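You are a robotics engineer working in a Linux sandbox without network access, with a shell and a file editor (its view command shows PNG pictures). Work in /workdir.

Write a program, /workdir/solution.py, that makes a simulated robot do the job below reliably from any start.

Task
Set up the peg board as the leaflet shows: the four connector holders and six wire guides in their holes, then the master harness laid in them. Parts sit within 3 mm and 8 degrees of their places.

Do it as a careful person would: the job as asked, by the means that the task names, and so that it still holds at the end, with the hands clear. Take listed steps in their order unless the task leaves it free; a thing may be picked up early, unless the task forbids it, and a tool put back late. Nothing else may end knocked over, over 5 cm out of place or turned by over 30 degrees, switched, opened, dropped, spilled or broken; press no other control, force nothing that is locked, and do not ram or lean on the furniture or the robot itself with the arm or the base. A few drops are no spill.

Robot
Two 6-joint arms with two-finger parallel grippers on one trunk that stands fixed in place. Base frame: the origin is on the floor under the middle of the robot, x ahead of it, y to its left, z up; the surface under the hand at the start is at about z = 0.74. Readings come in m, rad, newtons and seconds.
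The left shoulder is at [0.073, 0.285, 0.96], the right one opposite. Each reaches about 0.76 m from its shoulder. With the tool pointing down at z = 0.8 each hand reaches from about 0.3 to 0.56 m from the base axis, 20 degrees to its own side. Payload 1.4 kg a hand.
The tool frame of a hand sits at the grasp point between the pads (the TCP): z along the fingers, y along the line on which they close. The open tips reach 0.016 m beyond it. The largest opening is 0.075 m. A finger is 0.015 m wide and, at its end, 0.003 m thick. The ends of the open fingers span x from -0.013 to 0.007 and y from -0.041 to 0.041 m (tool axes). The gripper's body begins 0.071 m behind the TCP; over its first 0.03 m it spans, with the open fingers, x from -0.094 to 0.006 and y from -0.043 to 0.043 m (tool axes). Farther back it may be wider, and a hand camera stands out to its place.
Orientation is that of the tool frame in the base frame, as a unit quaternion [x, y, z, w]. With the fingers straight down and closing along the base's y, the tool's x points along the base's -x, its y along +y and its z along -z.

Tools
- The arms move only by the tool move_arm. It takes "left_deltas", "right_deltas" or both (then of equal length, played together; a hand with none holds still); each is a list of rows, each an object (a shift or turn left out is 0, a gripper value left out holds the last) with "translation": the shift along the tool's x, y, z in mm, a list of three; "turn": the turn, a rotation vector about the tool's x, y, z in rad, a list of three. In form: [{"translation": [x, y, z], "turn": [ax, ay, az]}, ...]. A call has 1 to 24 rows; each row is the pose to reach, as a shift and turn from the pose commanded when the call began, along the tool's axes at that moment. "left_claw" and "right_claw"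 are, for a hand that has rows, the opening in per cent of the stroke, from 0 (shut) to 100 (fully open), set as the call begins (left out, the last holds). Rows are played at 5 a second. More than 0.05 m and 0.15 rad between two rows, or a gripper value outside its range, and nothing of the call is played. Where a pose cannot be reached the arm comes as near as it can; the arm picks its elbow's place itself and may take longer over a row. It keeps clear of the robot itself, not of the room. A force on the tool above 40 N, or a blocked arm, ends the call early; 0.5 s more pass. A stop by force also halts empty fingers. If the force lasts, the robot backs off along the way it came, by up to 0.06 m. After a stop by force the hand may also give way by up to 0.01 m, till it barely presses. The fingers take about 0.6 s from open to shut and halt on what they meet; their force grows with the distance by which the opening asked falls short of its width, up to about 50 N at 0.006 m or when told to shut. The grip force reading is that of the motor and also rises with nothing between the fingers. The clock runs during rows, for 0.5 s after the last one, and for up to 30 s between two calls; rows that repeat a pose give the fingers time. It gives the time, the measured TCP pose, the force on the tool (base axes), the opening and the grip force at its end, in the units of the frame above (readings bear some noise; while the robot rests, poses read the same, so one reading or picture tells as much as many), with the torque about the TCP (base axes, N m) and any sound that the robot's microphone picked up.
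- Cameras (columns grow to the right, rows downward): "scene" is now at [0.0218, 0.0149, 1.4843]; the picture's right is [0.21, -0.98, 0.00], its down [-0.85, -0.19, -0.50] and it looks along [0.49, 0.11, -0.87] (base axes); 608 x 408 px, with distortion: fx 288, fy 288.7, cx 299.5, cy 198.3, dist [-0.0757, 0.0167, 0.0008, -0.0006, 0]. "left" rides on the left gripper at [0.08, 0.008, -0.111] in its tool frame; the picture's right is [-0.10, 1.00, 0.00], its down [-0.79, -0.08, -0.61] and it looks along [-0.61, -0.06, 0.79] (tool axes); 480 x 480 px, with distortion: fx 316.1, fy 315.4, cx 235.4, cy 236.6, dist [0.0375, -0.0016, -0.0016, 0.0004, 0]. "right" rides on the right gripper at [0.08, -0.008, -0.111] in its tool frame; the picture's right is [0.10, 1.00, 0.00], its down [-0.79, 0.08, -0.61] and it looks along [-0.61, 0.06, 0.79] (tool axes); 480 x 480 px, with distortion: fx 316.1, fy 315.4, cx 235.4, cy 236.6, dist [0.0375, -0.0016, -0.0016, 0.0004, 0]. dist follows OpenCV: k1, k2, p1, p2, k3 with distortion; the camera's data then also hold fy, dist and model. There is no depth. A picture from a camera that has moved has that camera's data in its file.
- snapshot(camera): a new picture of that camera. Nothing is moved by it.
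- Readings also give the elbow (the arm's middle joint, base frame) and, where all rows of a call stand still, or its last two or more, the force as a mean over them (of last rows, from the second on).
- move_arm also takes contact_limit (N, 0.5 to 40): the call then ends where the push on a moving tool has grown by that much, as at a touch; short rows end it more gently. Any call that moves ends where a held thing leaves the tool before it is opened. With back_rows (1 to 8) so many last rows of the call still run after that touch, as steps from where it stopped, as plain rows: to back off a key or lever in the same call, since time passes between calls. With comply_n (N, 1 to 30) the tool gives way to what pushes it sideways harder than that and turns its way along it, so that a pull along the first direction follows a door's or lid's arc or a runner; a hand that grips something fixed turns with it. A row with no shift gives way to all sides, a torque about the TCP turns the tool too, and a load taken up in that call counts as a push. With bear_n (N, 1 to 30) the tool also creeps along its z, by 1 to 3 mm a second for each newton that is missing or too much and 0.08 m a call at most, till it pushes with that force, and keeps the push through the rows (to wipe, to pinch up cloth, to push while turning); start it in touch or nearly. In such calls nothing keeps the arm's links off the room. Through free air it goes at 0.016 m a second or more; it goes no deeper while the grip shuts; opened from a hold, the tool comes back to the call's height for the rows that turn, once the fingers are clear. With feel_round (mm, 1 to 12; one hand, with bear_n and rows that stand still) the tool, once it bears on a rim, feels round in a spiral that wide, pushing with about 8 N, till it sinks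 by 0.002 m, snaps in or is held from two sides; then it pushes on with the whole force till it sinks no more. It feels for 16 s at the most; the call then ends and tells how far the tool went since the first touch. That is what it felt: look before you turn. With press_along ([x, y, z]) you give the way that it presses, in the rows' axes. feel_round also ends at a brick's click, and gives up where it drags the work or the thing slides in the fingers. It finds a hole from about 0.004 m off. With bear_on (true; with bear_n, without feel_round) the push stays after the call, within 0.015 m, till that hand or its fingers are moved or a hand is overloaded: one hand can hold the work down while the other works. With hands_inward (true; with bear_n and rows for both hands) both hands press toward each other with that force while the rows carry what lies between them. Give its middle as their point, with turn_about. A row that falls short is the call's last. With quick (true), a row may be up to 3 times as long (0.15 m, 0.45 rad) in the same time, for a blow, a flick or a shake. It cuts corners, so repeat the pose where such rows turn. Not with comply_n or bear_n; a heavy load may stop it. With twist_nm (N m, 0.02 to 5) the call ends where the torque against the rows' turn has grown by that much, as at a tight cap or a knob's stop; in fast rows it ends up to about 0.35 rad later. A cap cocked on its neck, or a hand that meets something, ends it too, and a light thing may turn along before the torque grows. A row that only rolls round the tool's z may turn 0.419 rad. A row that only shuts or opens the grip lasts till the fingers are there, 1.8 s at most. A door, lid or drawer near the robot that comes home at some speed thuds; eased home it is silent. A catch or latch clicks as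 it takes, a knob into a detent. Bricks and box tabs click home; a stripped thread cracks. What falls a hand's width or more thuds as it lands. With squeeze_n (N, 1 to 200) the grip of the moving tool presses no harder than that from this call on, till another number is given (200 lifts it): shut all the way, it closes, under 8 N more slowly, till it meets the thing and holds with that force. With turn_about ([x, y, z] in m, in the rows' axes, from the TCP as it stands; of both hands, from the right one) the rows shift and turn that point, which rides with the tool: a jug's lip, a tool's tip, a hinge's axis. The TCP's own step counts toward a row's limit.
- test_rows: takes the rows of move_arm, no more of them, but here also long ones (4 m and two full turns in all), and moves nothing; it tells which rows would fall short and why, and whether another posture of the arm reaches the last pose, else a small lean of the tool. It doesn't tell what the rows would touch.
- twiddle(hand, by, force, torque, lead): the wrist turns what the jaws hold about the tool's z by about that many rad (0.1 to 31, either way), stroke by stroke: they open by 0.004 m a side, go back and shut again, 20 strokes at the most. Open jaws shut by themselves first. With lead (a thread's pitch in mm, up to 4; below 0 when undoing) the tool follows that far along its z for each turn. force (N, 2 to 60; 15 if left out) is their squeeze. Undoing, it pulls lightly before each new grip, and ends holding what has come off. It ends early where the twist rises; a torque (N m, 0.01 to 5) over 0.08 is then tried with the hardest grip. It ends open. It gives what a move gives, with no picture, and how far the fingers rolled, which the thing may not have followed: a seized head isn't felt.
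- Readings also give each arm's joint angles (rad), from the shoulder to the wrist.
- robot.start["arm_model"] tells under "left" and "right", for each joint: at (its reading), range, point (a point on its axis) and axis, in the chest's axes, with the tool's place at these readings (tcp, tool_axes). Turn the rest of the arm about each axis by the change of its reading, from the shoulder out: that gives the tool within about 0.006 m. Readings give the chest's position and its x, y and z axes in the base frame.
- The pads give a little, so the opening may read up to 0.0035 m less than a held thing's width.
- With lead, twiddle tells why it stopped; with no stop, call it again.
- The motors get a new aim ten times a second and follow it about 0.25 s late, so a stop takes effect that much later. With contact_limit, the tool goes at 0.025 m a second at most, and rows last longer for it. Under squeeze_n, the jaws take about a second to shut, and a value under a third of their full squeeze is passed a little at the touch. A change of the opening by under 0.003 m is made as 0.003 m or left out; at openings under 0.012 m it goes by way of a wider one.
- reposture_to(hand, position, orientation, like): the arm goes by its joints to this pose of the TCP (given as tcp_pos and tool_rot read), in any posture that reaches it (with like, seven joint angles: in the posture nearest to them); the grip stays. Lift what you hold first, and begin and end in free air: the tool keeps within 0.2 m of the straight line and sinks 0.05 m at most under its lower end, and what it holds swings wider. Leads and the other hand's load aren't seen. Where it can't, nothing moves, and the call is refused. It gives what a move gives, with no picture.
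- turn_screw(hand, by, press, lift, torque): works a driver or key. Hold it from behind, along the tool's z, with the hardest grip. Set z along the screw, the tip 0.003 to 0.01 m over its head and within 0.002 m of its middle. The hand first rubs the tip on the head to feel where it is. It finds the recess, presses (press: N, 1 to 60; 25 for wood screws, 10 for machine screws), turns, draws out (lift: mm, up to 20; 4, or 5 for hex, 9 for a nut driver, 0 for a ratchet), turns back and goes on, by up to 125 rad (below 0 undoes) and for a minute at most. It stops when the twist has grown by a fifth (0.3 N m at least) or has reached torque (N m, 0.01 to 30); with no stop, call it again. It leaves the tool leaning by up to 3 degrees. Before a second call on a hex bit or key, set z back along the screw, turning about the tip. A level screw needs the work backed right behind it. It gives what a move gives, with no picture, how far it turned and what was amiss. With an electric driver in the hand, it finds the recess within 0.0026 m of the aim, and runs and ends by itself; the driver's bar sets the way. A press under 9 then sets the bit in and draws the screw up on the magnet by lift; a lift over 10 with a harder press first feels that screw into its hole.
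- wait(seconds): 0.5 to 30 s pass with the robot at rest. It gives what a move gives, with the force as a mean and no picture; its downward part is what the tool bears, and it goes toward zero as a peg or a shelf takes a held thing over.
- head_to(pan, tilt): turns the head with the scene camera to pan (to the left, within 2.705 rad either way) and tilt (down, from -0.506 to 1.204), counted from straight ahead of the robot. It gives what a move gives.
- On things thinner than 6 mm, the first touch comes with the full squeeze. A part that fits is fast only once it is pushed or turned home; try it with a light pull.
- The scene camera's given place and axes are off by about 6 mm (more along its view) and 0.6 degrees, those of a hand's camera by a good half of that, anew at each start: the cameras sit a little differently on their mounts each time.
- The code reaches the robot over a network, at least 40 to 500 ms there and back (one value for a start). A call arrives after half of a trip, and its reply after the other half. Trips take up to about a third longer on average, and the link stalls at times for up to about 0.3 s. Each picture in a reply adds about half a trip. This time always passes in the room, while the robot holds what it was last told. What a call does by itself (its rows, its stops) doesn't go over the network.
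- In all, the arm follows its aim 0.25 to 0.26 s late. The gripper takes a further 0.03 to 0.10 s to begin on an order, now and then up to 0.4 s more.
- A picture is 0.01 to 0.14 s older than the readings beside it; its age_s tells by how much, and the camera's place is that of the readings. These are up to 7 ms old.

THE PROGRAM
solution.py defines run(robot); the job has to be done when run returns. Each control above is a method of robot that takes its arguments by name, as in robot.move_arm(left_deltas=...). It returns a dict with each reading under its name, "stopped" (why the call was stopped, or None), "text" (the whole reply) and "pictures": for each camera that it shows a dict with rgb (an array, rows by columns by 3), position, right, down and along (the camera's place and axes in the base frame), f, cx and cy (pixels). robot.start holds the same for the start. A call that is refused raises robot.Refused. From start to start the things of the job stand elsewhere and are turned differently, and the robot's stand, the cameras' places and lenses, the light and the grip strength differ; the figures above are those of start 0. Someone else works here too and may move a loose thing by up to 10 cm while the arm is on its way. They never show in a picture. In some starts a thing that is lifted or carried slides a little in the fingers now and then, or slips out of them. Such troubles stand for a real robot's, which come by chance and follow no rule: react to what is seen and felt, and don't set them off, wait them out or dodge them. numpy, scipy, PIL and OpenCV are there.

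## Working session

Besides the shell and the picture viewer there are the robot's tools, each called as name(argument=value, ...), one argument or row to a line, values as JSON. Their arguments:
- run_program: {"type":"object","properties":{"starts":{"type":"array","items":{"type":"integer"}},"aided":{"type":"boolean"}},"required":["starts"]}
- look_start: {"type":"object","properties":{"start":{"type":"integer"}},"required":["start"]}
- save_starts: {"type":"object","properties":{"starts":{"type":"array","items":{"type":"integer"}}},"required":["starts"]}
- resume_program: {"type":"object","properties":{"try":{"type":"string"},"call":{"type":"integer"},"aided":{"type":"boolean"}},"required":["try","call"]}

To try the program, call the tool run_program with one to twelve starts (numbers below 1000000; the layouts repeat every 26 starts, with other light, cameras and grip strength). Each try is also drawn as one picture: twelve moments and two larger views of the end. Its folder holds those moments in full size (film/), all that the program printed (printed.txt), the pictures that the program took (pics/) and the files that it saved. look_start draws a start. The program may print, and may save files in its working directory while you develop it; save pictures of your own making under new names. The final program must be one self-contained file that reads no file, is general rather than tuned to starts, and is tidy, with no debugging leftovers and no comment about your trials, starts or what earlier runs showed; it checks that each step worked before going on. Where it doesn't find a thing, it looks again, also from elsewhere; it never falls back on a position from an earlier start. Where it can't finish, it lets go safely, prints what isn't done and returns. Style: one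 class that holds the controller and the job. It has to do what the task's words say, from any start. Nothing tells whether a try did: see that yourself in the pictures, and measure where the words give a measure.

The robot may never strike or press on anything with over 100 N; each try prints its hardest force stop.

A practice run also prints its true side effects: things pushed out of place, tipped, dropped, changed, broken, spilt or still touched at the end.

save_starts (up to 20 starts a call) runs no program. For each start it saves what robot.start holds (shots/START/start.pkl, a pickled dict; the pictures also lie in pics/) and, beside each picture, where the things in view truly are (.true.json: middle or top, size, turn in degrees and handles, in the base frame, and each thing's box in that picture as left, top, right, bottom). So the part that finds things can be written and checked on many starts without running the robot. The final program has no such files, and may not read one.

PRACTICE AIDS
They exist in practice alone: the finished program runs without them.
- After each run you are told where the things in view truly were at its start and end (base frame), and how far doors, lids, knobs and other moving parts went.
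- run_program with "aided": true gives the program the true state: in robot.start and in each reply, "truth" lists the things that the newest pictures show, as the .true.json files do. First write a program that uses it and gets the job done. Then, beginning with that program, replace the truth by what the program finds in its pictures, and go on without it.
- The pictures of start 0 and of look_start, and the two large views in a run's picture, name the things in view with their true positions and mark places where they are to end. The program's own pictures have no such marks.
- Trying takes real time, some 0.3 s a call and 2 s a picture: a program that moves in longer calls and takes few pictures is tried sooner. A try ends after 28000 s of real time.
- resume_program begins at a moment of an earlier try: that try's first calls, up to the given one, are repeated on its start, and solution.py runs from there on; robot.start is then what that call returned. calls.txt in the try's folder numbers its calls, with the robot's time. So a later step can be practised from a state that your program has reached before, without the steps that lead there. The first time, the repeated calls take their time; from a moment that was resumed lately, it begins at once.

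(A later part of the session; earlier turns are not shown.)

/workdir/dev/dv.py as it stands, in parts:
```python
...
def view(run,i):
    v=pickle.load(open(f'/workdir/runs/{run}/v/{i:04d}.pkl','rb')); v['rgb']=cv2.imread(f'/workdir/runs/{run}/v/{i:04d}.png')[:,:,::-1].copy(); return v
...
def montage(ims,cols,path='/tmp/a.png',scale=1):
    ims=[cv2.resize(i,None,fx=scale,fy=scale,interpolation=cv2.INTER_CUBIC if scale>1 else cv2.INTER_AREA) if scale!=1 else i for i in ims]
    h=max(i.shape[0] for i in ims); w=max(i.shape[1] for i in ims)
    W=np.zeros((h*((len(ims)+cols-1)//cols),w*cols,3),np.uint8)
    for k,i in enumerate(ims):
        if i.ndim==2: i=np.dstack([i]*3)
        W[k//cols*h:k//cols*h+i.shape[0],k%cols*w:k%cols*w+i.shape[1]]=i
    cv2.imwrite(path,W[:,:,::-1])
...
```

```bash
cd /workdir/dev; cat src/32_board.py; cat spy.py; cat exp5.py
```

```text
    # ---------------------------------------------------------------- pictures and calibration

    def look(self, camera):
        """A new picture with the camera's pose in the world frame; the board's holes correct that pose."""
        view = dict(self.call("snapshot", camera=camera)["pictures"][camera])
        left, _, right = np.linalg.svd(np.array([view["right"], view["down"], view["along"]], float).T)
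        view.update(camera=camera, pose=frame(view["position"], left @ right), fixed=False)
        view["holes"] = self.dark_spots(view)
        if camera in HANDS:
            q = arm_joints(camera, view["pose"] @ invert(camera_mount(camera)))
            view.update(q=q, drive=self.drive[camera].copy(), width=self.width(camera))
            view["pose"] = self.tool_at(camera, q, view["drive"]) @ self.mount[camera]
        if self.board is not None:
            self.fix_on_board(view)
        if camera in HANDS:
            view["tool"] = view["pose"] @ invert(self.mount[camera])
        return view

    @staticmethod
    def dark_spots(view):
        """Centres of the small black spots on a light ground."""
        near = view["camera"] in HANDS
        grey = view["rgb"].max(2).astype(np.float32)
        size = 35 if near else 11
        ground = cv2.morphologyEx(cv2.GaussianBlur(grey, (0, 0), 1.0), cv2.MORPH_CLOSE, np.ones((size, size), np.uint8))
        ratio = grey / np.maximum(ground, 1.0)
        dark, soft = (0.24, 0.32) if near else (0.5, 0.7)
        count, labels, boxes, _ = cv2.connectedComponentsWithStats(((ratio < dark) & (ground > 45)).astype(np.uint8))
        spots = []
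        for label in range(1, count):
            x, y, w, h, area = boxes[label]
            if not (8 if near else 2) <= area <= 900 or min(x, y, grey.shape[1] - x - w, grey.shape[0] - y - h) < 3:
                continue
            window = np.s_[max(y - 5, 0):y + h + 5, max(x - 5, 0):x + w + 5]
            spot = (labels[window] == label).astype(np.uint8)
            grown = [cv2.dilate(spot, np.ones((n, n), np.uint8)) > 0 for n in (3, 5, 9)]
            if (ratio[window][grown[2] & ~grown[1]] > 0.68).mean() < 0.62:
                continue
            weight = np.clip((soft - ratio[window]) / (soft - 0.12), 0, 1) * grown[0]
            rows, columns = np.indices(spot.shape)
            spots.append([(weight * columns).sum() / weight.sum() + window[1].start,
                          (weight * rows).sum() / weight.sum() + window[0].start])
        return np.array(spots).reshape(-1, 2)

    @staticmethod
    def fit_camera(view, pose, points, spread, gates):
        """Refines a camera pose on dark spots at known points; gives it with the matches and their information."""
        tree, start, fit = cKDTree(view["holes"]), pose, None
        for gate in gates:
            local = carry(invert(pose), points)
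            distance, nearest = tree.query(project(view, local))
            found = (distance < gate) & (local[:, 2] > 0.05)
            if found.sum() < 3:
                return None
            for _ in range(3):
                trials = pose @ nudge(np.vstack([np.zeros(6), 1e-5 * np.eye(6)]))
                pixels = project(view, carry(invert(trials), points[found])).reshape(7, -1)
                miss = view["holes"][nearest[found]].ravel() - pixels[0]
                slope = (pixels[1:] - pixels[0]) / 1e-5
                weighted = slope / (0.2 ** 2 * (1 + (miss / (0.3 * gate)) ** 2))
                information = weighted @ slope.T
                pull = step_between(pose, start) / spread ** 2
                pose = pose @ nudge(np.linalg.solve(information + np.diag(spread ** -2.0), weighted @ miss + pull))
            fit = {"pose": pose, "found": found, "information": information}
        return fit

    def fix_on_board(self, view):
        """Corrects a view's pose by the board's holes, and lets the arm's calibration learn from it."""
        if len(view["holes"]) < 4:
            return
        camera, points = view["camera"], carry(self.board, HOLE_GRID)
        known = camera in HANDS and len(self.fixes[camera]) >= 4
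        if known:
            fit = self.fit_camera(view, view["pose"], points, np.r_[[0.012] * 3, [0.004] * 3], (10, 4, 1.5, 1.0))
        else:
            span = np.radians(np.arange(-8, 8.1, 1.0) if camera in HANDS else np.arange(-2, 2.1, 0.5))
            trials = view["pose"] @ frame(rotation=turn(list(itertools.product(span, span, span[::2]))))
            distance = cKDTree(view["holes"]).query(project(view, carry(invert(trials), points)))[0]
            order = np.argsort(-np.exp(-distance ** 2 / (50 if camera in HANDS else 8)).sum(1))[:60:4]
            spread = np.r_[[0.1] * 3, [0.03] * 3] if camera in HANDS else np.r_[[0.02] * 3, [0.012] * 3]
            gates = (10, 5, 2.5, 1.2) if camera in HANDS else (5, 2.5, 1.5)
            fits = [f for f in (self.fit_camera(view, trials[i], points, spread, gates) for i in order) if f]
            fits = [f for f in fits if np.linalg.norm(f["pose"][:3, 3] - view["pose"][:3, 3]) < 0.038]
            fit = max(fits, key=lambda f: f["found"].sum(), default=None)
        if fit is None or fit["found"].sum() < (5 if known else 12):
            return
        view.update(pose=fit["pose"], fixed=True, found=fit["found"])
        if camera in HANDS:
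            noise = np.linalg.inv(fit["information"] + np.eye(6)) + np.diag(np.r_[[0.0015] * 3, [0.0004] * 3] ** 2)
            self.fixes[camera].append((view["q"], view["drive"], fit["pose"], np.linalg.cholesky(np.linalg.inv(noise)).T))
            self.calibrate(camera)

    def calibrate(self, hand):
        """Fits the arm's errors to all the camera poses that the board has given, and to its fingertips."""
        q, drive, poses, weights = (np.array(column) for column in zip(*self.fixes[hand][:10], *self.fixes[hand][10:][-60:]))
        errors, count = self.errors[hand], len(CALIBRATION_MEAN)
        for _ in range(4 if len(q) < 6 else 1):
            trials = errors + np.vstack([np.zeros(count), 1e-6 * np.eye(count)])
            mounts = calibrated_mount(hand, trials)
            steps = step_between(poses, calibrated_tool(hand, q, drive, trials[:, None]) @ mounts[:, None])
            miss = (weights @ steps[..., None]).reshape(count + 1, -1)
            trust = np.repeat(1 / (1 + (miss[0].reshape(-1, 6) ** 2).mean(1) / 9), 6) ** (len(q) >= 6)
            if hand in self.fingertips:
                lens, pixels = self.fingertips[hand]
                off = (project(lens, carry(invert(mounts), OPEN_FINGERTIPS)) - pixels).reshape(-1, 4) / 0.4
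                miss, trust = np.hstack([miss, off]), np.r_[trust, np.ones(4)]
            slope = (miss[1:] - miss[0]) / 1e-6
            pull = (errors - CALIBRATION_MEAN) / CALIBRATION_SPREAD ** 2
            normal = slope * trust @ slope.T + np.diag(CALIBRATION_SPREAD ** -2.0)
            errors = errors - np.linalg.solve(normal, slope * trust @ miss[0] + pull)
        self.errors[hand], self.mount[hand] = errors, calibrated_mount(hand, errors)

    def find_fingertips(self, hand, views):
        """Finds the open fingers' tips, which stand still in these views while the board behind them moves."""
        grey = np.percentile([view["rgb"].mean(2) for view in views], 80, axis=0)
        expected, tips = project(views[0], carry(invert(self.mount[hand]), OPEN_FINGERTIPS)), []
        for x, y in np.round(expected).astype(int) - 24:
            window = grey[y:y + 54, x:x + 48]
            light, dark = np.median(window[:10]), np.percentile(window[-16:], 15)
            share = np.clip((light - window) / max(light - dark, 1.0), 0, 1)
            labels = cv2.connectedComponents((share > 0.55).astype(np.uint8))[1]
            finger = labels == np.bincount(labels[-1], minlength=2)[1:].argmax() + 1
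            share *= cv2.dilate(finger.astype(np.uint8), np.ones((3, 3), np.uint8))
            widths = share.sum(1)
            top = int(np.argmax(widths > 2.5))
            if top > 0:
                tips.append([x + np.average(np.arange(48), weights=share[top:top + 2].sum(0)),
                             y + top - (widths[top] - 2.5) / (widths[top] - widths[top - 1])])
        if len(tips) == 2 and np.abs(tips - expected).max() < 14 and np.ptp(tips - expected, axis=0).max() < 7:
            self.fingertips[hand] = views[0], np.array(tips)
            self.calibrate(hand)

    @staticmethod
    def match_lattice(points, lattice, pitch, tolerance):
        """The level pose of a lattice of holes that explains most of these points, and how many."""
        if len(points) < 4:
            return None, 0
        tree, best = cKDTree(points[:, :2]), (None, 0)
        for i, j in sorted(tree.query_pairs(1.08 * pitch)):
            edge = points[j] - points[i]
            if np.linalg.norm(edge) < 0.92 * pitch:
                continue
            for quarter in (0, 1):
                rotation = about(2, (np.arctan2(edge[1], edge[0]) + quarter * np.pi / 2 + np.pi / 2) % np.pi - np.pi / 2)
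                poses = frame(points[i] - lattice @ rotation.T, rotation)
                distance = tree.query(carry(poses, lattice)[..., :2])[0]
                score = np.exp(-(distance / (2 * tolerance)) ** 2).sum(1)
                if score.max() > best[1]:
                    best = poses[score.argmax()], score.max()
        pose, found = best[0], np.zeros(1, bool)
        for gate in (3, 2, 1) if pose is not None else ():
            distance, nearest = tree.query(carry(pose, lattice)[:, :2])
            found = distance < gate * tolerance
            if found.sum() < 3:
                return None, 0
            model, seen = lattice[found], points[nearest[found]]
            a, b = model - model.mean(0), seen - seen.mean(0)
            rotation = about(2, np.arctan2(np.cross(a, b)[:, 2].sum(), (a * b).sum()))
            pose = frame(seen.mean(0) - rotation @ model.mean(0), rotation)
        return pose, int(found.sum())

    def find_board(self):
        """Finds the board in the scene camera's picture; that fixes the world frame."""
        for pan, tilt in ((-0.15, 1.05), (0.2, 1.15), (-0.5, 0.95)):
            self.call("head_to", pan=pan, tilt=tilt)
            self.call("wait", seconds=0.5)
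            view = self.look("scene")
            if len(view["holes"]) >= 20:
                pose, count = self.match_lattice(points_at_height(view, view["holes"], BOARD_Z), HOLE_GRID, PITCH, 0.007)
                if count >= 27:
                    self.board = pose
                    return
        raise Trouble("the peg board was not found")

    def viewpoint(self, hand, target, distance, azimuth, elevation, aim=(0.0, -0.3), roll=0.0):
        """Tool poses whose camera sees the target from these directions, at the picture's place aim."""
        azimuth, elevation, roll = np.broadcast_arrays(azimuth, elevation, roll)
        along = np.stack([np.cos(azimuth) * np.cos(elevation), np.sin(azimuth) * np.cos(elevation), -np.sin(elevation)], -1)
        right = np.stack([-np.sin(azimuth), np.cos(azimuth), 0 * azimuth], -1)
        sight = np.stack([right, np.cross(along, right), along], -1) @ about(2, roll + 0.1 * SIDE[hand])
        rotation = sight @ about(0, np.arctan(aim[1])) @ about(1, -np.arctan(aim[0]))
        return frame(target - np.asarray(distance)[..., None] * along, rotation) @ invert(self.mount[hand])

import pickle, time, os
np.set_printoptions(precision=4, suppress=True, linewidth=200)
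class Spy(PegBoardJob):
    def __init__(s, robot):
        super().__init__(robot); s.f=open('log.txt','w'); s.nv=0; s.nc=0; os.makedirs('v',exist_ok=True)
    def log(s,*a): print('[%d %.0f]'%(s.nc,s.state['clock']),*a,file=s.f,flush=True)
    def call(s,control,**kw):
        s.nc+=1
        r=super().call(control,**kw)
        if r.get('truth'): s.truth=r['truth']
        if r.get('stopped') or 'reach' in r['text']: s.log('STOP',control,r.get('stopped'),[l for l in r['text'].split('\n') if 'reach' in l])
        return r
    def look(s,camera):
        n={h:len(s.fixes[h]) for h in HANDS}; err={h:s.errors[h].copy() for h in HANDS}
        v=super().look(camera); s.nv+=1; v['id']=s.nv
        d={k:x for k,x in v.items() if k!='rgb'}; d['truth']=getattr(s,'truth',None); d['board']=s.board; d['call']=s.nc; d['mount']=s.mount.get(camera)
        pickle.dump(d,open('v/%04d.pkl'%s.nv,'wb')); cv2.imwrite('v/%04d.png'%s.nv,v['rgb'][:,:,::-1])
        msg=''
        if camera in HANDS and v['fixed']:
            pre=calibrated_tool(camera,v['q'],v['drive'],err[camera])@calibrated_mount(camera,err[camera])@invert(s.mount[camera]); e=step_between(pre,v['tool'])
            msg='holes %d pred err mm %s deg %.2f'%(v['found'].sum(),np.round(pre[:3,:3]@e[3:]*1000,1),np.degrees(np.linalg.norm(e[:3])))
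        s.log('view',s.nv,camera,v['fixed'],msg)
        return v
BACK=np.array([(-0.008,0.016),(-0.017,0.003),(-0.026,-0.009),(-0.040,-0.026),(-0.055,-0.038),(-0.072,-0.046),(-0.094,-0.051),(-0.094,-0.066),(0.008,-0.066),(0.007,0.016),(0.1,-0.115),(0.085,-0.1),(0.073,-0.103),(-0.075,-0.195),(-0.015,-0.195)])
HALF=np.array([6,22,10,10,10,9])*1e-3
def run(robot):
    s=Spy(robot); tr=robot.start['truth']
    for h in HANDS: s.lead[h]=np.array([HALF,-HALF])+[0,-0.004,0,0,0,0]
    def go(h,q,pace=1.0):
        s.follow(h,s.joint_path(h,[s.joints(h),q],pace),rest=2)
    for h in HANDS: s.take_command(h); go(h,PARKED)
    s.find_board(); s.log(s.board); s.look('scene'); tr=s.truth
    bc=s.board[:3,3]
    def low(T,w=.045): return carry(T,[[x,y,z] for x,z in BACK for y in(-w,w)])[...,2].min(-1)
    h='right'; vs=[]
    for az,el,d,dy,ro in [(0,65,.3,0,0),(60,60,.28,0,0),(-60,60,.28,0,0),(110,55,.25,-.05,0),(30,35,.25,-.1,0),(-30,75,.24,-.1,0.5),(0,30,.25,0.05,-.4),(90,75,.25,-.12,0.3),(75,35,.3,-.1,0),(-10,50,.22,-.1,0)]:
        T=s.viewpoint(h,bc+[-0.02,dy*SIDE[h],0],d,np.radians(az*SIDE[h]),np.radians(el),roll=ro)
        q=s.joints_for(h,T)
        if joint_room(q)<0.1 or low(T)<0.82: continue
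        go(h,q); vs.append(s.look(h))
    s.find_fingertips(h,vs); s.log('tips',h in s.fingertips)
    tb=np.array([round((bc[0]+0.02)/0.05)*0.05-0.02,round((bc[1]-0.025)/0.05)*0.05+0.025,0.761]); W=s.board@frame(-tb)
    def line(T,n,tag,learn=False,**o):
        T0=s.tool(h); e=step_between(T0,T); Ts=T0@nudge(np.linspace(0,1,n+1)[1:,None]*e)
        q=s.joints_for(h,Ts,s.drive[h]); q0=s.joints(h); st=s.follow(h,q,rest=1,**o); dq=q[-1]-s.joints(h)
        if learn: s.lead[h]=s.lead[h]+0.5*np.clip(dq,-.01,.01)*(np.abs(q[-1]-q0)>JOINT_STEP)
        e=step_between(T,s.tool(h)); s.log(tag,'err mm',np.round(T[:3,:3]@e[3:]*1000,1),'deg',np.round(np.degrees(T[:3,:3]@e[:3]),1),'dq',np.round(-dq*1000,1),'F',s.state[h+'_contact_force'],'w',s.width(h),s.state[h+'_grasp_force'],st)
        return np.linalg.norm((T[:3,:3]@e[3:])[:2])
    def near(name,p):
        t=min([t for t in s.truth if t['name']==name],key=lambda t:np.linalg.norm(carry(W,[t['centre']])[0]-p)); return t
    for name,hole,cz,wd in(('connector holder','F4',0.021,0.034),('wire guide','E3',0.028,0.028)):
        c=[t for t in tr if t['name']==name and t['tilt']==0]; best=None
        for t in c:
            p=carry(W,[t['centre']])[0]; gap=sorted(np.linalg.norm(np.array(u['centre'])-t['centre']) for u in tr)[1]
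            for k in(0,180):
                R=W[:3,:3]@about(2,np.radians(t['yaw']+k))@DOWN; T=frame([p[0],p[1],0.739+0.014+0.022],R)
                sc=min(joint_room(s.joints_for(h,T)),joint_room(s.joints_for(h,shifted(T,[0,0,0.08]))),0.4)+min(gap,0.1)*4-(t['centre'][0]>tb[0]+0.16)*0.3-(t['centre'][0]<0.28)*0.5
                if best is None or sc>best[0]: best=(sc,t,T)
        _,t,T=best; s.log('pick',t,best[0])
        go(h,s.joints_for(h,shifted(s.tool(h),[0,0,max(0,0.89-s.tool(h)[2,3])])))
        s.opening[h]=wd+0.018; go(h,s.joints_for(h,shifted(T,[0,0,0.09]))); s.take_command(h); s.look(h)
        line(shifted(T,[0,0,0.05]),4,'pre',True); line(shifted(T,[0,0,0.04]),2,'pre',True); line(T,6,'at',True); s.look(h)
        s.opening[h]=0; s.play(h,[arm_joints(h,s.command[h])]*3); s.log('grip',s.width(h),s.state[h+'_grasp_force']); s.look(h); s.log(near(name,T[:3,3]))
        line(shifted(T,[0,0,0.09]),8,'lift'); s.look(h); s.log(near(name,s.tool(h)[:3,3]))
        P=carry(s.board,HOLE_GRID)[HOLE_NAMES.index(hole)]; H=frame(P+[0,0,0.022],s.board[:3,:3]@DOWN)
        go(h,s.joints_for(h,shifted(H,[0,0,0.07]))); s.take_command(h); line(shifted(H,[0,0,0.03]),4,'hover',True); s.look(h)
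        t=near(name,s.tool(h)[:3,3]); inhand=carry(W,[t['centre']])[0]-s.tool(h)[:3,3]+(cz<0.025)*0.002*np.cos(np.radians(t['yaw']))*EX; s.log(t,'inhand',inhand); inhand[1]=0
        H=frame(P+[0,0,cz-0.014]-inhand,H[:3,:3])
        tipw=s.tool(h)[:3,3]+inhand-[0,0,cz]; tip=carry(invert(s.tool(h)),[tipw])[0]
        def tipat(q): return carry(s.tool_at(h,q,s.drive[h]),[tip])[...,0,:]
        def landing(q,z):
            q=q.copy()
            for _ in range(3):
                p=tipat(np.array([q,q+[0,1e-4,0,0,0,0]])); q[1]+=(z-p[0,2])/(p[1,2]-p[0,2])*1e-4
            return q,tipat(q)
        for hole in(('F4','E4','E3','G3','C5','G1','F4') if cz<0.025 else ('E3','D3','F1','E2','C4','E3')):
            P=carry(s.board,HOLE_GRID)[HOLE_NAMES.index(hole)]; R=s.board[:3,:3]@DOWN; G=frame(P-R@tip-[0,0,0.014],R); s.log('TRIAL',hole)
            line(shifted(G,[0,0,0.04]),5,' over'); s.take_command(h); line(shifted(G,[0,0,0.026]),3,' over',True); s.look(h)
            for attempt in range(3):
                line(shifted(G,[0.0012,0.0005,0.019]),2,' al',True)
                for i in range(6):
                    q=s.joints(h); ql,p=landing(q,0.7595); e=(P-p)[:2]; s.log('  miss',np.round(e*1000,2),'h',round(1000*(tipat(q)[2]-0.76),1))
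                    if np.abs(e).max()<0.0005: break
                    J=np.array([(landing(q+1e-4*np.eye(6)[j],0.7595)[1]-p)[:2]/1e-4 for j in(3,4)]).T; d=np.linalg.solve(J,e); d*=np.abs(d)*np.linalg.norm(J,axis=0)>0.0004
                    qt=q.copy(); qt[3:5]+=d; s.follow(h,[qt],rest=1); dq=qt-s.joints(h); s.log('   step',np.round(d*1000,1),'res',np.round(-dq*1000,1)); s.lead[h]=s.lead[h]+0.5*np.clip(dq,-.01,.01)*(np.abs(qt-q)>JOINT_STEP)
                q=s.joints(h); ql,p=landing(q,0.7555); s.follow(h,np.linspace(q,ql,3)[1:],rest=1); p=tipat(s.joints(h)); s.log(' land',np.round((p-P)*1000,1),np.round((s.joints(h)-q)*1000,1))
                if p[2]<0.7588: break
                line(shifted(G,[0,0,0.026]),2,' up')
            line(shifted(G,[0,0,-0.004]),4,' push'); s.log(' depth',np.round((tipat(s.joints(h))-P)*1000,1))
            for k in(15,30,45):
                if tipat(s.joints(h))[2]<0.7475: break
                line(shifted(G,[0,0,-k/1000]),4,' push'); s.log(' depth',k,np.round((tipat(s.joints(h))-P)*1000,1),s.state[h+'_contact_force'])
            s.look(h); s.log(' ',near(name,s.tool(h)[:3,3]))
            if hole==('F4' if cz<0.025 else 'E3') and getattr(s,'seen',0)==name: break
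            s.seen=name
            line(shifted(s.tool(h),[0,0,0.008]),3,' up'); line(shifted(G,[0,0,0.04]),4,' up')
            if tipat(s.joints(h))[2]<0.765: line(shifted(G,[0,0,0.07]),4,' up2')
        line(s.tool(h),1,'relax'); s.opening[h]=wd+0.016; s.play(h,[arm_joints(h,s.command[h])]*3); s.look(h); s.log(near(name,P))
        line(shifted(G,[0,0,0.09]),8,'away'); s.look(h); s.log(near(name,P))
    go(h,PARKED)
```

```bash
cd /workdir/dev; cat dv.py; cat t5.py; cat t10.py; cat t12.py; cat t9.py; ls /workdir/runs /workdir/shots; ls /workdir/runs/008_start11 /workdir/runs/008_start11/v | head -40
```

```text
import pickle, glob, numpy as np, cv2
from core import *
np.set_printoptions(precision=4, suppress=True, linewidth=170)
def view(run,i):
    v=pickle.load(open(f'/workdir/runs/{run}/v/{i:04d}.pkl','rb')); v['rgb']=cv2.imread(f'/workdir/runs/{run}/v/{i:04d}.png')[:,:,::-1].copy(); return v
def nviews(run): return len(glob.glob(f'/workdir/runs/{run}/v/*.pkl'))
def montage(ims,cols,path='/tmp/a.png',scale=1):
    ims=[cv2.resize(i,None,fx=scale,fy=scale,interpolation=cv2.INTER_CUBIC if scale>1 else cv2.INTER_AREA) if scale!=1 else i for i in ims]
    h=max(i.shape[0] for i in ims); w=max(i.shape[1] for i in ims)
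    W=np.zeros((h*((len(ims)+cols-1)//cols),w*cols,3),np.uint8)
    for k,i in enumerate(ims):
        if i.ndim==2: i=np.dstack([i]*3)
        W[k//cols*h:k//cols*h+i.shape[0],k%cols*w:k%cols*w+i.shape[1]]=i
    cv2.imwrite(path,W[:,:,::-1])
def rect(v,T,o,eu,ev,ur,vr,res,grid=0.01,gamma=1.0,lab=2):
    """rectify onto the plane o+u*eu+v*ev (in frame T)"""
    us=np.arange(ur[0],ur[1],res); vs=np.arange(vr[0],vr[1],res)
    P=np.asarray(o)+us[None,:,None]*np.asarray(eu)+vs[:,None,None]*np.asarray(ev)
    px=pixels_of(v,carry(T,P.reshape(-1,3))).reshape(len(vs),len(us),2)
    im=cv2.remap(v['rgb'],px.astype(np.float32),None,cv2.INTER_CUBIC)
    im=(255*(im/255.)**gamma).astype(np.uint8)
    if grid:
        ov=im.copy()
        for k in range(int(np.ceil(ur[0]/grid)),int(ur[1]/grid)+1):
            x=int(round((k*grid-ur[0])/res)); cv2.line(ov,(x,0),(x,len(vs)),(0,255,255) if k%5 else (255,0,255),1)
        for k in range(int(np.ceil(vr[0]/grid)),int(vr[1]/grid)+1):
            y=int(round((k*grid-vr[0])/res)); cv2.line(ov,(0,y),(len(us),y),(0,255,255) if k%5 else (255,0,255),1)
        im=cv2.addWeighted(im,0.7,ov,0.3,0)
        for k in range(int(np.ceil(ur[0]/grid)),int(ur[1]/grid)+1):
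            if k%lab==0: cv2.putText(im,'%.0f'%(k*grid*1000),(int((k*grid-ur[0])/res)-8,12),0,0.36,(255,255,0),1)
        for k in range(int(np.ceil(vr[0]/grid)),int(vr[1]/grid)+1):
            if k%lab==0: cv2.putText(im,'%.0f'%(k*grid*1000),(0,int((k*grid-vr[0])/res)+4),0,0.36,(255,255,0),1)
    return im
def recal(run):
    V=[view(run,i) for i in range(1,nviews(run)+1)]
    class R: start={}
    j=PegBoardJob(R); j.board=V[-1]['board']
    for h in HANDS:
        vs=[v for v in V if v['camera']==h and v['fixed']]
        if not vs: continue
        for v in vs: j.fix_on_board(v)
        j.find_fingertips(h,[v for v in vs if v['width']>0.074][:10])
        for _ in range(2): j.calibrate(h)
    for v in V:
        h=v['camera']
        if h in HANDS:
            if not v['fixed']: v['pose']=j.tool_at(h,v['q'],v['drive'])@j.mount[h]
            v['tool']=v['pose']@invert(j.mount[h])
    return j,[None]+V
from t3 import *
import core
def make(kind,g):
    g=np.array(g)*1e-3
    a,c,ch,L,bev,hx,hy,body,top,th,cham,wx=g[:12]; px=g[12]
    peg=np.vstack([box((-a,a),(-a,a),(0.001,-L+ch)),box((c-a,a-c),(c-a,a-c),(-L,))])+[px,0,0]
    core.BODY=body
    b=bevelled((-hx,hx),(-hy,hy),(0,body),bev)
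    if kind=='g': w=wall((-wx,wx),hy,th,top,cham); P=[peg,b,w,w*[1,-1,1]]
    else:
        w=wall((-wx,hx),hy,th,top,cham); P=[peg,b,w,w*[1,-1,1],wall((-g[13],g[13]),hx,th,top,cham)@about(2,np.pi/2).T]
    return solid(P)
G={'g':[4.7,1.5,2,16,1,8,14,12,40,5,6,5,0],'h':[4.7,1.5,2,16,1,18,17,12,26,4,5,18,0,17]}
def logc(v,white):
    im=cv2.GaussianBlur(v['rgb'].astype(np.float32),(0,0),0.6)*(white.mean()/white).astype(np.float32)+8
    return np.log(im[...,0]/im[...,1]),np.log(im[...,2]/im[...,1]),im.max(2)
def cmap(v,col,white):
    u,w,br=logc(v,white)
    m={'orange':[u-0.2,1.05-u,u-w-0.85,(br-90)/200],'yellow':[u+0.15,0.25-u,-0.55-w],'red':[u-0.8,w+0.4],'blue':[w-0.25,-0.2-u],'green':[-0.55-u,-0.48-w]}[col]
    return np.clip(np.min(m,0)/0.12,-1,1).astype(np.float32)
def measure(shape,T,v,m,R):
    eye=carry(invert(T),v['pose'][None,:3,3])[0]; P,A=visible_edges(shape,eye,True)
    C=invert(v['pose'])@T; px=project(v,carry(C,P)); n=unit(project(v,carry(C,P+1e-4*A))-px)
    ok=(px>4).all(1)&(px<475).all(1); P,px,n,A=P[ok],px[ok],n[ok],A[ok]
    if len(P)==0: return P,px,n,np.zeros(0),np.zeros(0),A
    s=np.arange(-R-3,R+3.01,0.5); L=px[:,None]+s[None,:,None]*n[:,None]
    pm=sample(m,L); rgb=sample(v['f32'],L)
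    k=np.r_[[1]*6,0,[-1]*6]/12; sc=np.array([np.correlate(r,k) for r in pm]); ss=s[6:-6]
    i=(sc-0.15*np.abs(ss)/R).argmax(1); q=sc[np.arange(len(i)),i]
    gr=np.linalg.norm(rgb[:,2:]-rgb[:,:-2],axis=2); sg=s[1:-1]
    near=np.abs(sg[None]-ss[i][:,None])<=1.5; jx=np.clip((gr*near).argmax(1),2,len(sg)-3)
    idx=jx[:,None]+np.arange(-2,3); w=np.take_along_axis(gr,idx,1); pk=w[:,2]; w=np.maximum(w-0.5*pk[:,None],0)+1e-6
    d=(w*sg[idx]).sum(1)/w.sum(1)
    return P,px,n,d,(q>0.5)*np.clip(pk/30,0,1),A
def fit(shape,T,vs,ms,Rs):
    for R in Rs:
        H=np.eye(6)*1.0; b=np.zeros(6)
        for v,m in zip(vs,ms):
            P,px,n,d,w,A=measure(shape,T,v,m,R)
            if len(P)==0: continue
            tr=invert(v['pose'])@T@nudge(1e-5*np.eye(6)); J=((project(v,carry(tr,P))-px)*n).sum(2)/1e-5
            w=w/(1+(d/(0.3*R))**2); H+=(J*w)@J.T; b+=(J*w)@d
        T=T@nudge(np.linalg.solve(H,b))
    return T
def overlay(shape,T,v,m,S=5,half=60):
    P,px,n,d,w,A=measure(shape,T,v,m,2); c=np.round(pixels_of(v,carry(T,[[0,0,0.008]]))[0])
    im=cv2.resize(cv2.getRectSubPix(v['rgb'],(2*half+1,)*2,tuple(map(float,c))),None,fx=S,fy=S,interpolation=cv2.INTER_CUBIC)
    f=lambda p:tuple(np.round(((p-c+half+.5)*S-.5)*8).astype(int))
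    Pi,_=visible_edges(shape,carry(invert(T),v['pose'][None,:3,3])[0],False)
    for p in pixels_of(v,carry(T,Pi)): cv2.circle(im,f(p),5,(0,0,0),-1,cv2.LINE_AA,3)
    for p,ww in zip(px,w): cv2.circle(im,f(p),10,(255,255,255) if ww>0.3 else (255,0,255),-1,cv2.LINE_AA,3)
    return im[::-1,::-1].copy()
if __name__=='__main__':
  sets=[]; ims=[]
  for run in('008_start11','008_start13','008_start8'):
    j,V=recal(run); O,off=orbits(run); W=j.board@invert(frame(j.board[:3,3]-off))
    v=[v for v in V[1:] if v['camera']=='right' and v['fixed']][0]; white=np.median(sample(v['rgb'].astype(np.float32),pixels_of(v,carry(j.board,HOLE_GRID[v['found']]+[.018,.018,0]))[None])[0],0)
    for t,ids in O[1:]:
        if not ids: continue
        kind='g' if 'guide' in t['name'] else 'h'; shape=make(kind,G[kind]); vs=[V[i] for i in ids]
        c=carry(W,[t['centre']])[0]
        vs=[v for v in vs if np.abs(pixels_of(v,[c])[0]-[240,90]).max()<50]
        for v in vs: v['f32']=v['rgb'].astype(np.float32)
        best=None
        for col in(['orange'] if kind=='g' else['red','yellow','blue','green']):
            ms=[cmap(v,col,white) for v in vs]
            if np.mean([(cv2.getRectSubPix(m,(40,40),tuple(map(float,pixels_of(v,[c])[0])))>0).mean() for v,m in zip(vs,ms)])<0.25: continue
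            Rs=[about(2,np.radians(t['yaw']))] if t['tilt']==0 else [about(2,np.radians(t['yaw']+90*a))@about(1,np.radians(t['tilt']))@about(2,np.pi/2*b) for a in range(4) for b in range(4 if kind=='h' else 2)]
            for R in Rs:
                T=frame(c,R)@frame([0,0,-0.012 if kind=='g' else -0.005]); T=fit(shape,T,vs,ms,(18,18,12,12,8,5,3,2,2))
                r=[measure(shape,T,v,m,2) for v,m in zip(vs,ms)]; d=np.concatenate([x[3] for x in r]); w=np.concatenate([x[4] for x in r]); sc=(w*(np.abs(d)<1)).mean()
                if best is None or sc>best[0]: best=(sc,T,col,ms,np.median(np.abs(d[w>.5])))
        sc,T,col,ms,md=best; print(run,kind,col,len(vs),'score %.2f md %.2f'%(sc,md),'low',carry(T,shape['corners'])[:,2].min().round(4),'tilt',np.degrees(np.arccos(T[2,2])).round(1),t['tilt'],'yaw',np.degrees(np.arctan2(T[1,0],T[0,0])).round(1),t['yaw'])
        sets.append((kind,T,vs,ms)); ims.append(overlay(shape,T,vs[1],ms[1],4))
  montage(ims,4); pickle.dump(sets,open('/tmp/sets.pkl','wb'))
import json,glob,numpy as np,cv2
from dv import montage
ims=[]
for s in range(20):
    T={}
    for c in('scene','left','right'):
        for t in json.load(open(f'/workdir/shots/{s}/pics/000_{c}.true.json'))['things']: T[(t['name'],tuple(t['centre']))]=t
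    print(s,' | '.join('%s %.0f,%.0f,%.0f y%.0f t%d'%({'wire guide':'g','connector holder':'h','master harness':'M','peg stand':'S'}.get(t['name'],t['name']),*(np.array(t['centre'])*1000-[0,0,740]),t['yaw'],t['tilt']) for t in T.values()))
from dv import *
runs=['008_start11','008_start13','008_start8','010_start10','010_start5','012_start9']
for run in runs:
    out=[]
    for i in range(2,min(nviews(run),30)):
        v=view(run,i)
        if v['fixed']:
            w=np.median(sample(v['rgb'].astype(np.float32),pixels_of(v,carry(v['board'],HOLE_GRID[v['found']]+[.018,.018,0]))[None])[0],0); out.append('%s %s'%(v['camera'][0],w.astype(int)))
    print(run,*out[:16:2])
v=view('008_start11',2)
def cm(v):
    w=np.median(sample(v['rgb'].astype(np.float32),pixels_of(v,carry(v['board'],HOLE_GRID[v['found']]+[.018,.018,0]))[None])[0],0)
    rgb=v['rgb'].astype(np.float32)*(w.mean()/w).astype(np.float32)
    s=cv2.GaussianBlur(rgb,(0,0),0.6)+8; u,w,l=np.log(s[...,0]/s[...,1]),np.log(s[...,2]/s[...,1]),s.max(2)
    M={'orange':[u-0.2,1.05-u,u-w-0.85,(l-90)/200],'yellow':[u+0.15,0.25-u,-0.55-w],'red':[u-0.8,w+0.4],'blue':[w-0.25,-0.2-u],'green':[-0.55-u,-0.48-w],'wood':[u-0.1,0.6-u,-0.1-w,0.95-(u-w)]}
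    C={'orange':(255,128,0),'yellow':(255,255,0),'red':(255,0,0),'blue':(0,0,255),'green':(0,255,0),'wood':(150,100,150)}
    im=v['rgb']//3
    for k in list(M)[::-1]: im[np.min(M[k],0)>0]=C[k]
    return im[60:330,40:560]
montage([cm(view(r,2)) for r in runs],2,scale=1.8)
from dv import *
def wire(im,v,T,x,y,z,c,S):
    C=box(x,y,z)
    for i in range(8):
        for j in range(i):
            if bin(i^j).count('1')==1:
                P=carry(T,np.linspace(C[i],C[j],40)); L=carry(invert(v['pose']),P); ok=(L[:,2]>0.03)&(np.hypot(L[:,0],L[:,1])<1.5*L[:,2])
                if ok.sum()>1: cv2.polylines(im,[np.round(((project(v,L[ok])+.5)*S-.5)*8).astype(np.int32)],False,c,1,cv2.LINE_AA,3)
def show(v,S=1.6,lf=None):
    im=cv2.resize(v['rgb'],None,fx=S,fy=S,interpolation=cv2.INTER_CUBIC); B=v['board']@frame([0,0,-0.021])
    wire(im,v,B,(-.19,.49),(-.64,-.626),(0,.16),(255,0,0),S); wire(im,v,B,(-.19,.49),(.626,.64),(0,.16),(255,0,0),S); wire(im,v,B,(.49,.5),(-.64,.64),(0,.16),(255,0,0),S)
    wire(im,v,B,(-.19,-.18),(-.64,.64),(0,.005),(255,255,0),S); wire(im,v,B,(.305,.47),(-.6,-.455),(0,.08),(255,0,255),S)
    wire(im,v,np.eye(4),(-.2,.16),(-.41,.41),(.8,.893),(0,255,255),S)
    if lf: wire(im,v,B@frame([lf[0],lf[1],0],about(2,np.radians(lf[2]))@about(1,np.radians(22))),(0,.005),(-.21,.21),(0,.29),(255,128,0),S)
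    return im
if __name__=='__main__':
    montage([show(view('008_start11',2),lf=(.278,.007,-4)),show(view('008_start8',2),lf=(.268,.108,-3.5)),show(view('007_start11',17),lf=(.278,.007,-4)),show(view('008_start11',13),lf=(.278,.007,-4))],2)
/workdir/runs:
002_start1
003_start2
005_start2
005_start29
005_start6
006_start2
006_start37
006_start6
007_start11
007_start13
007_start8
008_start11
008_start13
008_start8
009_start1
009_start2
009_start3
010_start10
010_start5
011_start10
011_start5
012_start10
012_start5
012_start9
013_start10
013_start5
013_start9

/workdir/shots:
0
1
10
11
12
13
14
15
16
17
18
19
2
28
29
3
30
31
32
33
4
5
54
55
6
7
8
9
/workdir/runs/008_start11:
calls.txt
film
film.png
log.txt
pics
printed.txt
solution.py
v

/workdir/runs/008_start11/v:
0001.pkl
0001.png
0002.pkl
0002.png
0003.pkl
0003.png
0004.pkl
0004.png
0005.pkl
0005.png
0006.pkl
0006.png
0007.pkl
0007.png
0008.pkl
0008.png
0009.pkl
0009.png
0010.pkl
0010.png
0011.pkl
0011.png
0012.pkl
0012.png
0013.pkl
0013.png
0014.pkl
0014.png
0015.pkl
```

View /workdir/start0/pics/000_scene.png

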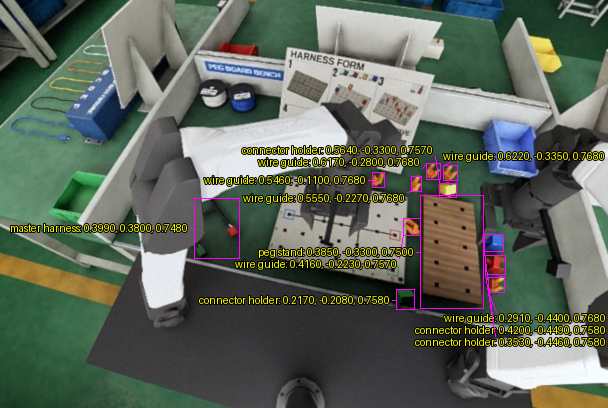

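```bash
cd /workdir/dev; python3 t10.py; cat exp2.py; python3 -c "
from dv import *
runs=['008_start11','008_start13','008_start8','010_start10','010_start5','012_start9']
montage([view(r,2)['rgb'] for r in runs],2,scale=1.4)"
```

```text
0 g 291,-440,28 y-100 t0 | g 416,-223,17 y-90 t62 | g 555,-227,28 y-83 t0 | g 546,-110,28 y35 t0 | g 617,-280,28 y-51 t0 | g 622,-335,28 y-52 t0 | h 420,-449,18 y-85 t90 | h 564,-330,17 y-64 t46 | h 353,-446,18 y69 t90 | h 217,-208,18 y-165 t48 | M 399,380,8 y-131 t0 | S 385,-330,10 y-90 t0
1 g 443,-335,16 y90 t64 | g 207,-194,28 y163 t0 | g 573,-269,28 y143 t0 | g 249,-562,28 y-99 t0 | g 586,-331,28 y-70 t0 | g 525,-328,28 y68 t0 | h 323,-554,21 y5 t0 | h 539,-103,17 y68 t46 | h 552,-174,21 y11 t0 | h 287,-322,18 y-99 t48 | M 474,271,8 y-112 t0 | S 385,-430,10 y-90 t0
2 g 611,-243,28 y-104 t0 | g 455,-280,28 y-125 t0 | g 635,-153,28 y99 t0 | g 460,-543,28 y-85 t0 | g 428,-563,14 y-159 t90 | g 583,-515,28 y18 t0 | h 396,-489,18 y-92 t90 | h 612,-73,21 y-134 t0 | h 613,-385,21 y-26 t0 | h 253,-251,18 y-172 t90 | M 439,288,8 y97 t0 | wire spool 320,-785,30 y0 t0 | parts bin 340,675,37 y-178 t0 | S 435,-380,10 y-90 t0
3 g 602,-292,28 y117 t0 | g 258,-431,28 y-10 t0 | g 316,-594,28 y-12 t0 | g 276,-367,28 y93 t0 | g 514,-598,28 y37 t0 | g 278,-284,28 y7 t0 | h 532,-376,18 y-93 t48 | h 608,-207,21 y165 t0 | h 703,-470,21 y54 t0 | h 260,-208,18 y164 t48 | M 488,219,8 y105 t0 | S 435,-480,10 y-90 t0
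4 g 309,-462,28 y-8 t0 | g 232,-448,28 y21 t0 | g 545,-51,28 y-160 t0 | g 218,-234,28 y99 t0 | g 390,-498,28 y-164 t0 | g 630,-263,28 y-32 t0 | h 302,-227,18 y-89 t48 | h 506,-434,17 y9 t46 | h 581,-200,21 y71 t0 | h 492,-225,21 y1 t0 | M 398,362,8 y132 t0 | S 385,-330,10 y-90 t0
5 g 276,-364,28 y-158 t0 | g 268,-478,28 y-48 t0 | g 272,-209,28 y-158 t0 | g 389,-588,28 y78 t0 | g 698,-483,28 y-81 t0 | g 424,-642,28 y-108 t0 | h 624,-361,21 y90 t0 | h 447,-584,21 y14 t0 | h 541,-666,21 y-88 t0 | h 673,-433,21 y44 t0 | M 411,234,8 y-101 t0 | S 435,-480,10 y-90 t0
6 g 330,-396,28 y67 t0 | g 388,-395,28 y35 t0 | g 560,-423,28 y-105 t0 | g 655,-46,28 y174 t0 | g 619,-123,8 y123 t90 | g 634,101,28 y25 t0 | h 360,-178,17 y2 t90 | h 713,-328,21 y27 t0 | h 640,-428,21 y-90 t0 | h 623,-177,21 y38 t0 | M 461,468,8 y-63 t0 | wire spool 320,-685,30 y0 t0 | S 435,-280,10 y-90 t0 | parts bin 340,775,37 y-178 t0
7 g 281,-508,28 y124 t0 | g 236,-433,28 y98 t0 | g 571,-191,28 y59 t0 | g 516,-441,28 y-144 t0 | g 360,-231,20 y0 t53 | g 227,-221,28 y0 t0 | h 337,-451,17 y1 t90 | h 565,76,21 y15 t0 | h 431,-492,21 y73 t0 | h 350,-503,17 y168 t46 | M 439,403,8 y-161 t0 | wire spool 270,-735,30 y0 t0 | S 385,-330,10 y-90 t0
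8 g 245,-227,8 y172 t90 | g 652,-390,28 y179 t0 | g 618,-316,28 y-21 t0 | g 447,-612,28 y-69 t0 | g 373,-371,28 y6 t0 | h 254,-419,17 y-25 t40 | h 272,-336,21 y102 t0 | h 723,-474,21 y146 t0 | h 538,-373,21 y-178 t0 | M 422,218,8 y-40 t0 | S 435,-480,10 y-90 t0
9 g 493,-277,28 y51 t0 | g 271,-203,28 y156 t0 | g 611,-319,28 y-7 t0 | g 545,-289,28 y-136 t0 | g 654,-266,28 y-4 t0 | g 710,-297,28 y-173 t0 | h 410,-278,21 y168 t0 | h 300,-286,17 y27 t90 | h 647,-450,21 y-90 t0 | h 605,-192,21 y-112 t0 | M 393,271,8 y-103 t0 | S 432,-402,10 y-88 t0
10 g 354,-451,28 y-33 t0 | g 568,-238,28 y117 t0 | g 634,-193,28 y-88 t0 | g 620,-80,28 y-19 t0 | g 408,-433,28 y113 t0 | g 704,-333,28 y-109 t0 | h 551,-478,21 y-21 t0 | h 422,-227,17 y-178 t46 | h 633,-307,21 y129 t0 | h 437,-488,21 y153 t0 | M 445,374,8 y41 t0 | wire spool 320,-735,30 y0 t0 | S 435,-330,10 y-90 t0
11 g 452,-500,28 y167 t0 | g 237,-261,28 y-165 t0 | g 449,-244,28 y131 t0 | g 477,-480,8 y-56 t90 | g 603,-145,28 y-13 t0 | g 240,-477,28 y-61 t0 | h 379,-466,17 y13 t90 | h 351,-244,18 y92 t90 | h 576,-218,21 y-116 t0 | h 502,-246,18 y-86 t90 | M 419,344,8 y113 t0 | S 430,-350,10 y-91 t0
12 g 322,-258,28 y-100 t0 | g 687,-183,28 y108 t0 | g 357,-443,28 y-174 t0 | g 521,-232,15 y-95 t68 | g 308,-372,28 y86 t0 | g 673,-36,14 y-91 t90 | h 313,-190,17 y75 t90 | h 417,-470,21 y-146 t0 | h 683,-498,21 y7 t0 | h 439,-229,17 y-178 t45 | M 532,360,8 y165 t0 | wire spool 370,-735,30 y0 t0 | S 485,-330,10 y-90 t0
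13 g 609,-228,28 y142 t0 | g 425,-282,15 y-90 t66 | g 597,-73,28 y-150 t0 | g 645,-404,28 y-5 t0 | g 358,-288,28 y-177 t0 | g 464,-498,28 y-57 t0 | h 375,-516,21 y-156 t0 | h 626,-343,18 y7 t90 | h 267,-226,17 y67 t46 | h 313,-511,21 y-69 t0 | M 447,270,8 y179 t0 | S 435,-380,10 y-90 t0
14 g 463,-232,15 y90 t67 | g 606,-205,28 y13 t0 | g 294,-470,28 y-121 t0 | g 571,-399,28 y27 t0 | g 653,-321,28 y95 t0 | g 605,-327,28 y-160 t0 | h 216,-204,21 y177 t0 | h 559,-64,21 y-165 t0 | h 553,-204,21 y-159 t0 | h 204,-327,18 y-152 t48 | M 409,381,8 y-109 t0 | S 385,-330,10 y-90 t0
15 g 598,-439,28 y164 t0 | g 241,-260,14 y14 t90 | g 570,-85,28 y152 t0 | g 338,-534,28 y-34 t0 | g 229,-495,28 y-8 t0 | g 286,-492,28 y87 t0 | h 563,-167,18 y-150 t90 | h 543,-263,21 y-121 t0 | h 346,-277,18 y-91 t48 | M 464,325,8 y-169 t0 | S 385,-380,10 y-90 t0
16 g 399,-231,15 y88 t68 | g 473,-459,28 y49 t0 | g 262,-214,28 y-56 t0 | g 596,-236,14 y7 t90 | g 464,-235,28 y-94 t0 | g 505,-226,28 y168 t0 | h 371,-522,21 y-61 t0 | h 418,-455,17 y-156 t90 | h 597,-426,21 y-66 t0 | h 609,-36,17 y87 t90 | M 436,376,8 y134 t0 | S 435,-330,10 y-90 t0
17 g 574,-40,28 y-82 t0 | g 559,-207,28 y-165 t0 | g 386,-227,16 y90 t65 | g 268,-476,28 y-160 t0 | g 447,-445,28 y34 t0 | h 215,-422,21 y148 t0 | h 347,-224,18 y-96 t48 | h 448,-502,21 y-41 t0 | h 215,-216,21 y-50 t0 | M 461,318,8 y-12 t0 | S 385,-330,10 y-90 t0
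18 g 415,-332,28 y-129 t0 | g 530,-334,28 y75 t0 | g 428,-576,28 y45 t0 | g 516,-587,28 y32 t0 | g 351,-552,28 y17 t0 | g 687,-240,28 y158 t0 | h 313,-250,17 y126 t46 | h 714,-474,21 y74 t0 | h 663,-146,21 y10 t0 | h 323,-299,21 y137 t0 | M 435,223,8 y63 t0 | S 485,-430,10 y-90 t0 | wire spool 370,-835,30 y0 t0
19 g 330,-556,8 y-95 t90 | g 545,-529,28 y91 t0 | g 553,-50,28 y134 t0 | g 434,-330,20 y-6 t53 | g 603,-313,28 y94 t0 | g 466,-334,15 y-90 t65 | h 284,-324,18 y-103 t48 | h 503,-578,21 y-26 t0 | h 605,-472,21 y-82 t0 | h 205,-233,17 y-119 t90 | M 414,304,8 y-25 t0 | S 385,-430,10 y-90 t0
BACK=np.array([(-0.008,0.016),(-0.017,0.003),(-0.026,-0.009),(-0.040,-0.026),(-0.055,-0.038),(-0.072,-0.046),(-0.094,-0.051),(-0.094,-0.066),(0.008,-0.066),(0.007,0.016),(0.1,-0.115),(0.085,-0.1),(0.073,-0.103),(-0.075,-0.195),(-0.015,-0.195)])
def run(robot):
    s=Spy(robot); tr=robot.start['truth']
    def go(h,q):
        s.follow(h,s.joint_path(h,[s.joints(h),q]),rest=2)
    for h in HANDS: s.take_command(h); go(h,PARKED)
    s.find_board(); s.log(s.board); s.look('scene')
    bc=s.board[:3,3]
    def low(T,w=.045): return carry(T,[[x,y,z] for x,z in BACK for y in(-w,w)])[...,2].min(-1)
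    def cal(h):
        vs=[]
        for az,el,d,dy,ro in [(0,65,.3,0,0),(60,60,.28,0,0),(-60,60,.28,0,0),(110,55,.25,-.05,0),(30,35,.25,-.1,0),(-30,75,.24,-.1,0.5),(0,30,.25,0.05,-.4),(90,75,.25,-.12,0.3),(75,35,.3,-.1,0),(-10,50,.22,-.1,0),(0,40,.3,-.1,0),(40,40,.3,-.1,0),(-40,40,.3,-.1,0)]:
            T=s.viewpoint(h,bc+[-0.02,dy*SIDE[h],0],d,np.radians(az*SIDE[h]),np.radians(el),roll=ro)
            q=s.joints_for(h,T)
            if joint_room(q)<0.1 or low(T)<0.82: continue
            go(h,q); vs.append(s.look(h))
        s.find_fingertips(h,vs); s.log('tips',h in s.fingertips)
    off=bc-[round((bc[0]+0.015)/0.05)*0.05-0.015,round((bc[1]-0.02)/0.05)*0.05+0.02,0.76]; s.log('off',off)
    def orbit(h,c,azs,els,aim):
        for az in azs:
            for el,d in els:
                T=s.viewpoint(h,c,d,np.radians(az),np.radians(el),aim=aim); q=s.joints_for(h,T)
                if joint_room(q)<0.1 or low(T)<0.803: continue
                T0=s.tool(h); up=[s.joints_for(h,shifted(X,[0,0,0.035])) for X in(T0,T)]
                if min(joint_room(u) for u in up)<0.03: continue
                path=s.joint_path(h,[s.joints(h),*up,q])
                if low(s.tool_at(h,path)).min()<0.80: continue
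                s.follow(h,path,rest=2); s.look(h)
    cal('left')
    t=[t for t in tr if 'harness' in t['name']][0]; s.log('thing',t)
    orbit('left',np.array(t['centre'])+off,(-50,0,50),((70,0.36),(55,0.33),(45,0.25)),(0,-0.35))
    go('left',s.joints_for('left',shifted(s.tool('left'),[0,0,0.03])))
    go('left',PARKED); cal('right')
    h='right'
    things=[t for t in tr if t['name'] in('wire guide','connector holder') and 0.25<np.hypot(t['centre'][0]-0.06,t['centre'][1]+0.3)<0.5 and t['centre'][1]>bc[1]-0.48]
    things.sort(key=lambda t:-t['tilt'])
    pick=[]
    for n in('wire guide','connector holder'):
        a=[t for t in things if t['name']==n]; pick+=a[:1]+a[1:][-1:]
    for t in pick:
        s.log('thing',t); orbit(h,np.array(t['centre'])+off,range(-90,91,45),((65,0.175),(35,0.165),(20,0.16)),(0,-0.5))
    go(h,s.joints_for(h,shifted(s.tool(h),[0,0,0.05])))
    s.opening[h]=0.02
    def step(T,n=2,tag=''):
        q=s.joints_for(h,T,s.drive[h]); s.follow(h,np.linspace(s.joints(h),q,n+1)[1:],rest=1,learn=True)
        e=step_between(T,s.tool(h)); s.log(tag,'err mm',np.round(T[:3,:3]@e[3:]*1000,2),'dq',np.round((s.joints(h)-q)*1000,1),'lead',np.round(s.lead[h]*1000).astype(int).tolist(),s.state[h+'_contact_force'])
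    for yaw,lean,dy in((90,0,0),(90,30,0.02),(90,45,0.05),(90,55,0.05),(90,62,.05),(90,-25,-0.07),(90,-35,-0.07),(90,-42,-0.07),(90,-50,-.07),(0,20,0)):
        R=about(2,np.radians(yaw))@about(1,-np.radians(lean))@DOWN
        T=frame(bc+[-0.03,dy+0.025,0],R); T=shifted(T,[0,0,0.76-low(T,0.012)])
        q=s.joints_for(h,shifted(T,[0,0,0.06])); s.log('lean',yaw,lean,'room',joint_room(q),joint_room(s.joints_for(h,T)))
        if min(joint_room(q),joint_room(s.joints_for(h,T)))<0.06: continue
        go(h,q)
        for z in(0.03,0.016,0.009,0.005,0.005,0.005): step(shifted(T,[0,0,z]),3 if z>0.01 else 2,'z%.3f'%z)
        s.look(h); lead=s.lead[h].copy()
        for z in(0.002,-0.001,-0.004,-0.007):
            step(shifted(T,[0,0,z]),2,'z%.3f'%z); s.lead[h]=lead.copy()
        s.look(h); s.log('lowest model point over board mm',1000*(low(s.tool(h),0.012)-0.76))
        go(h,q)
```

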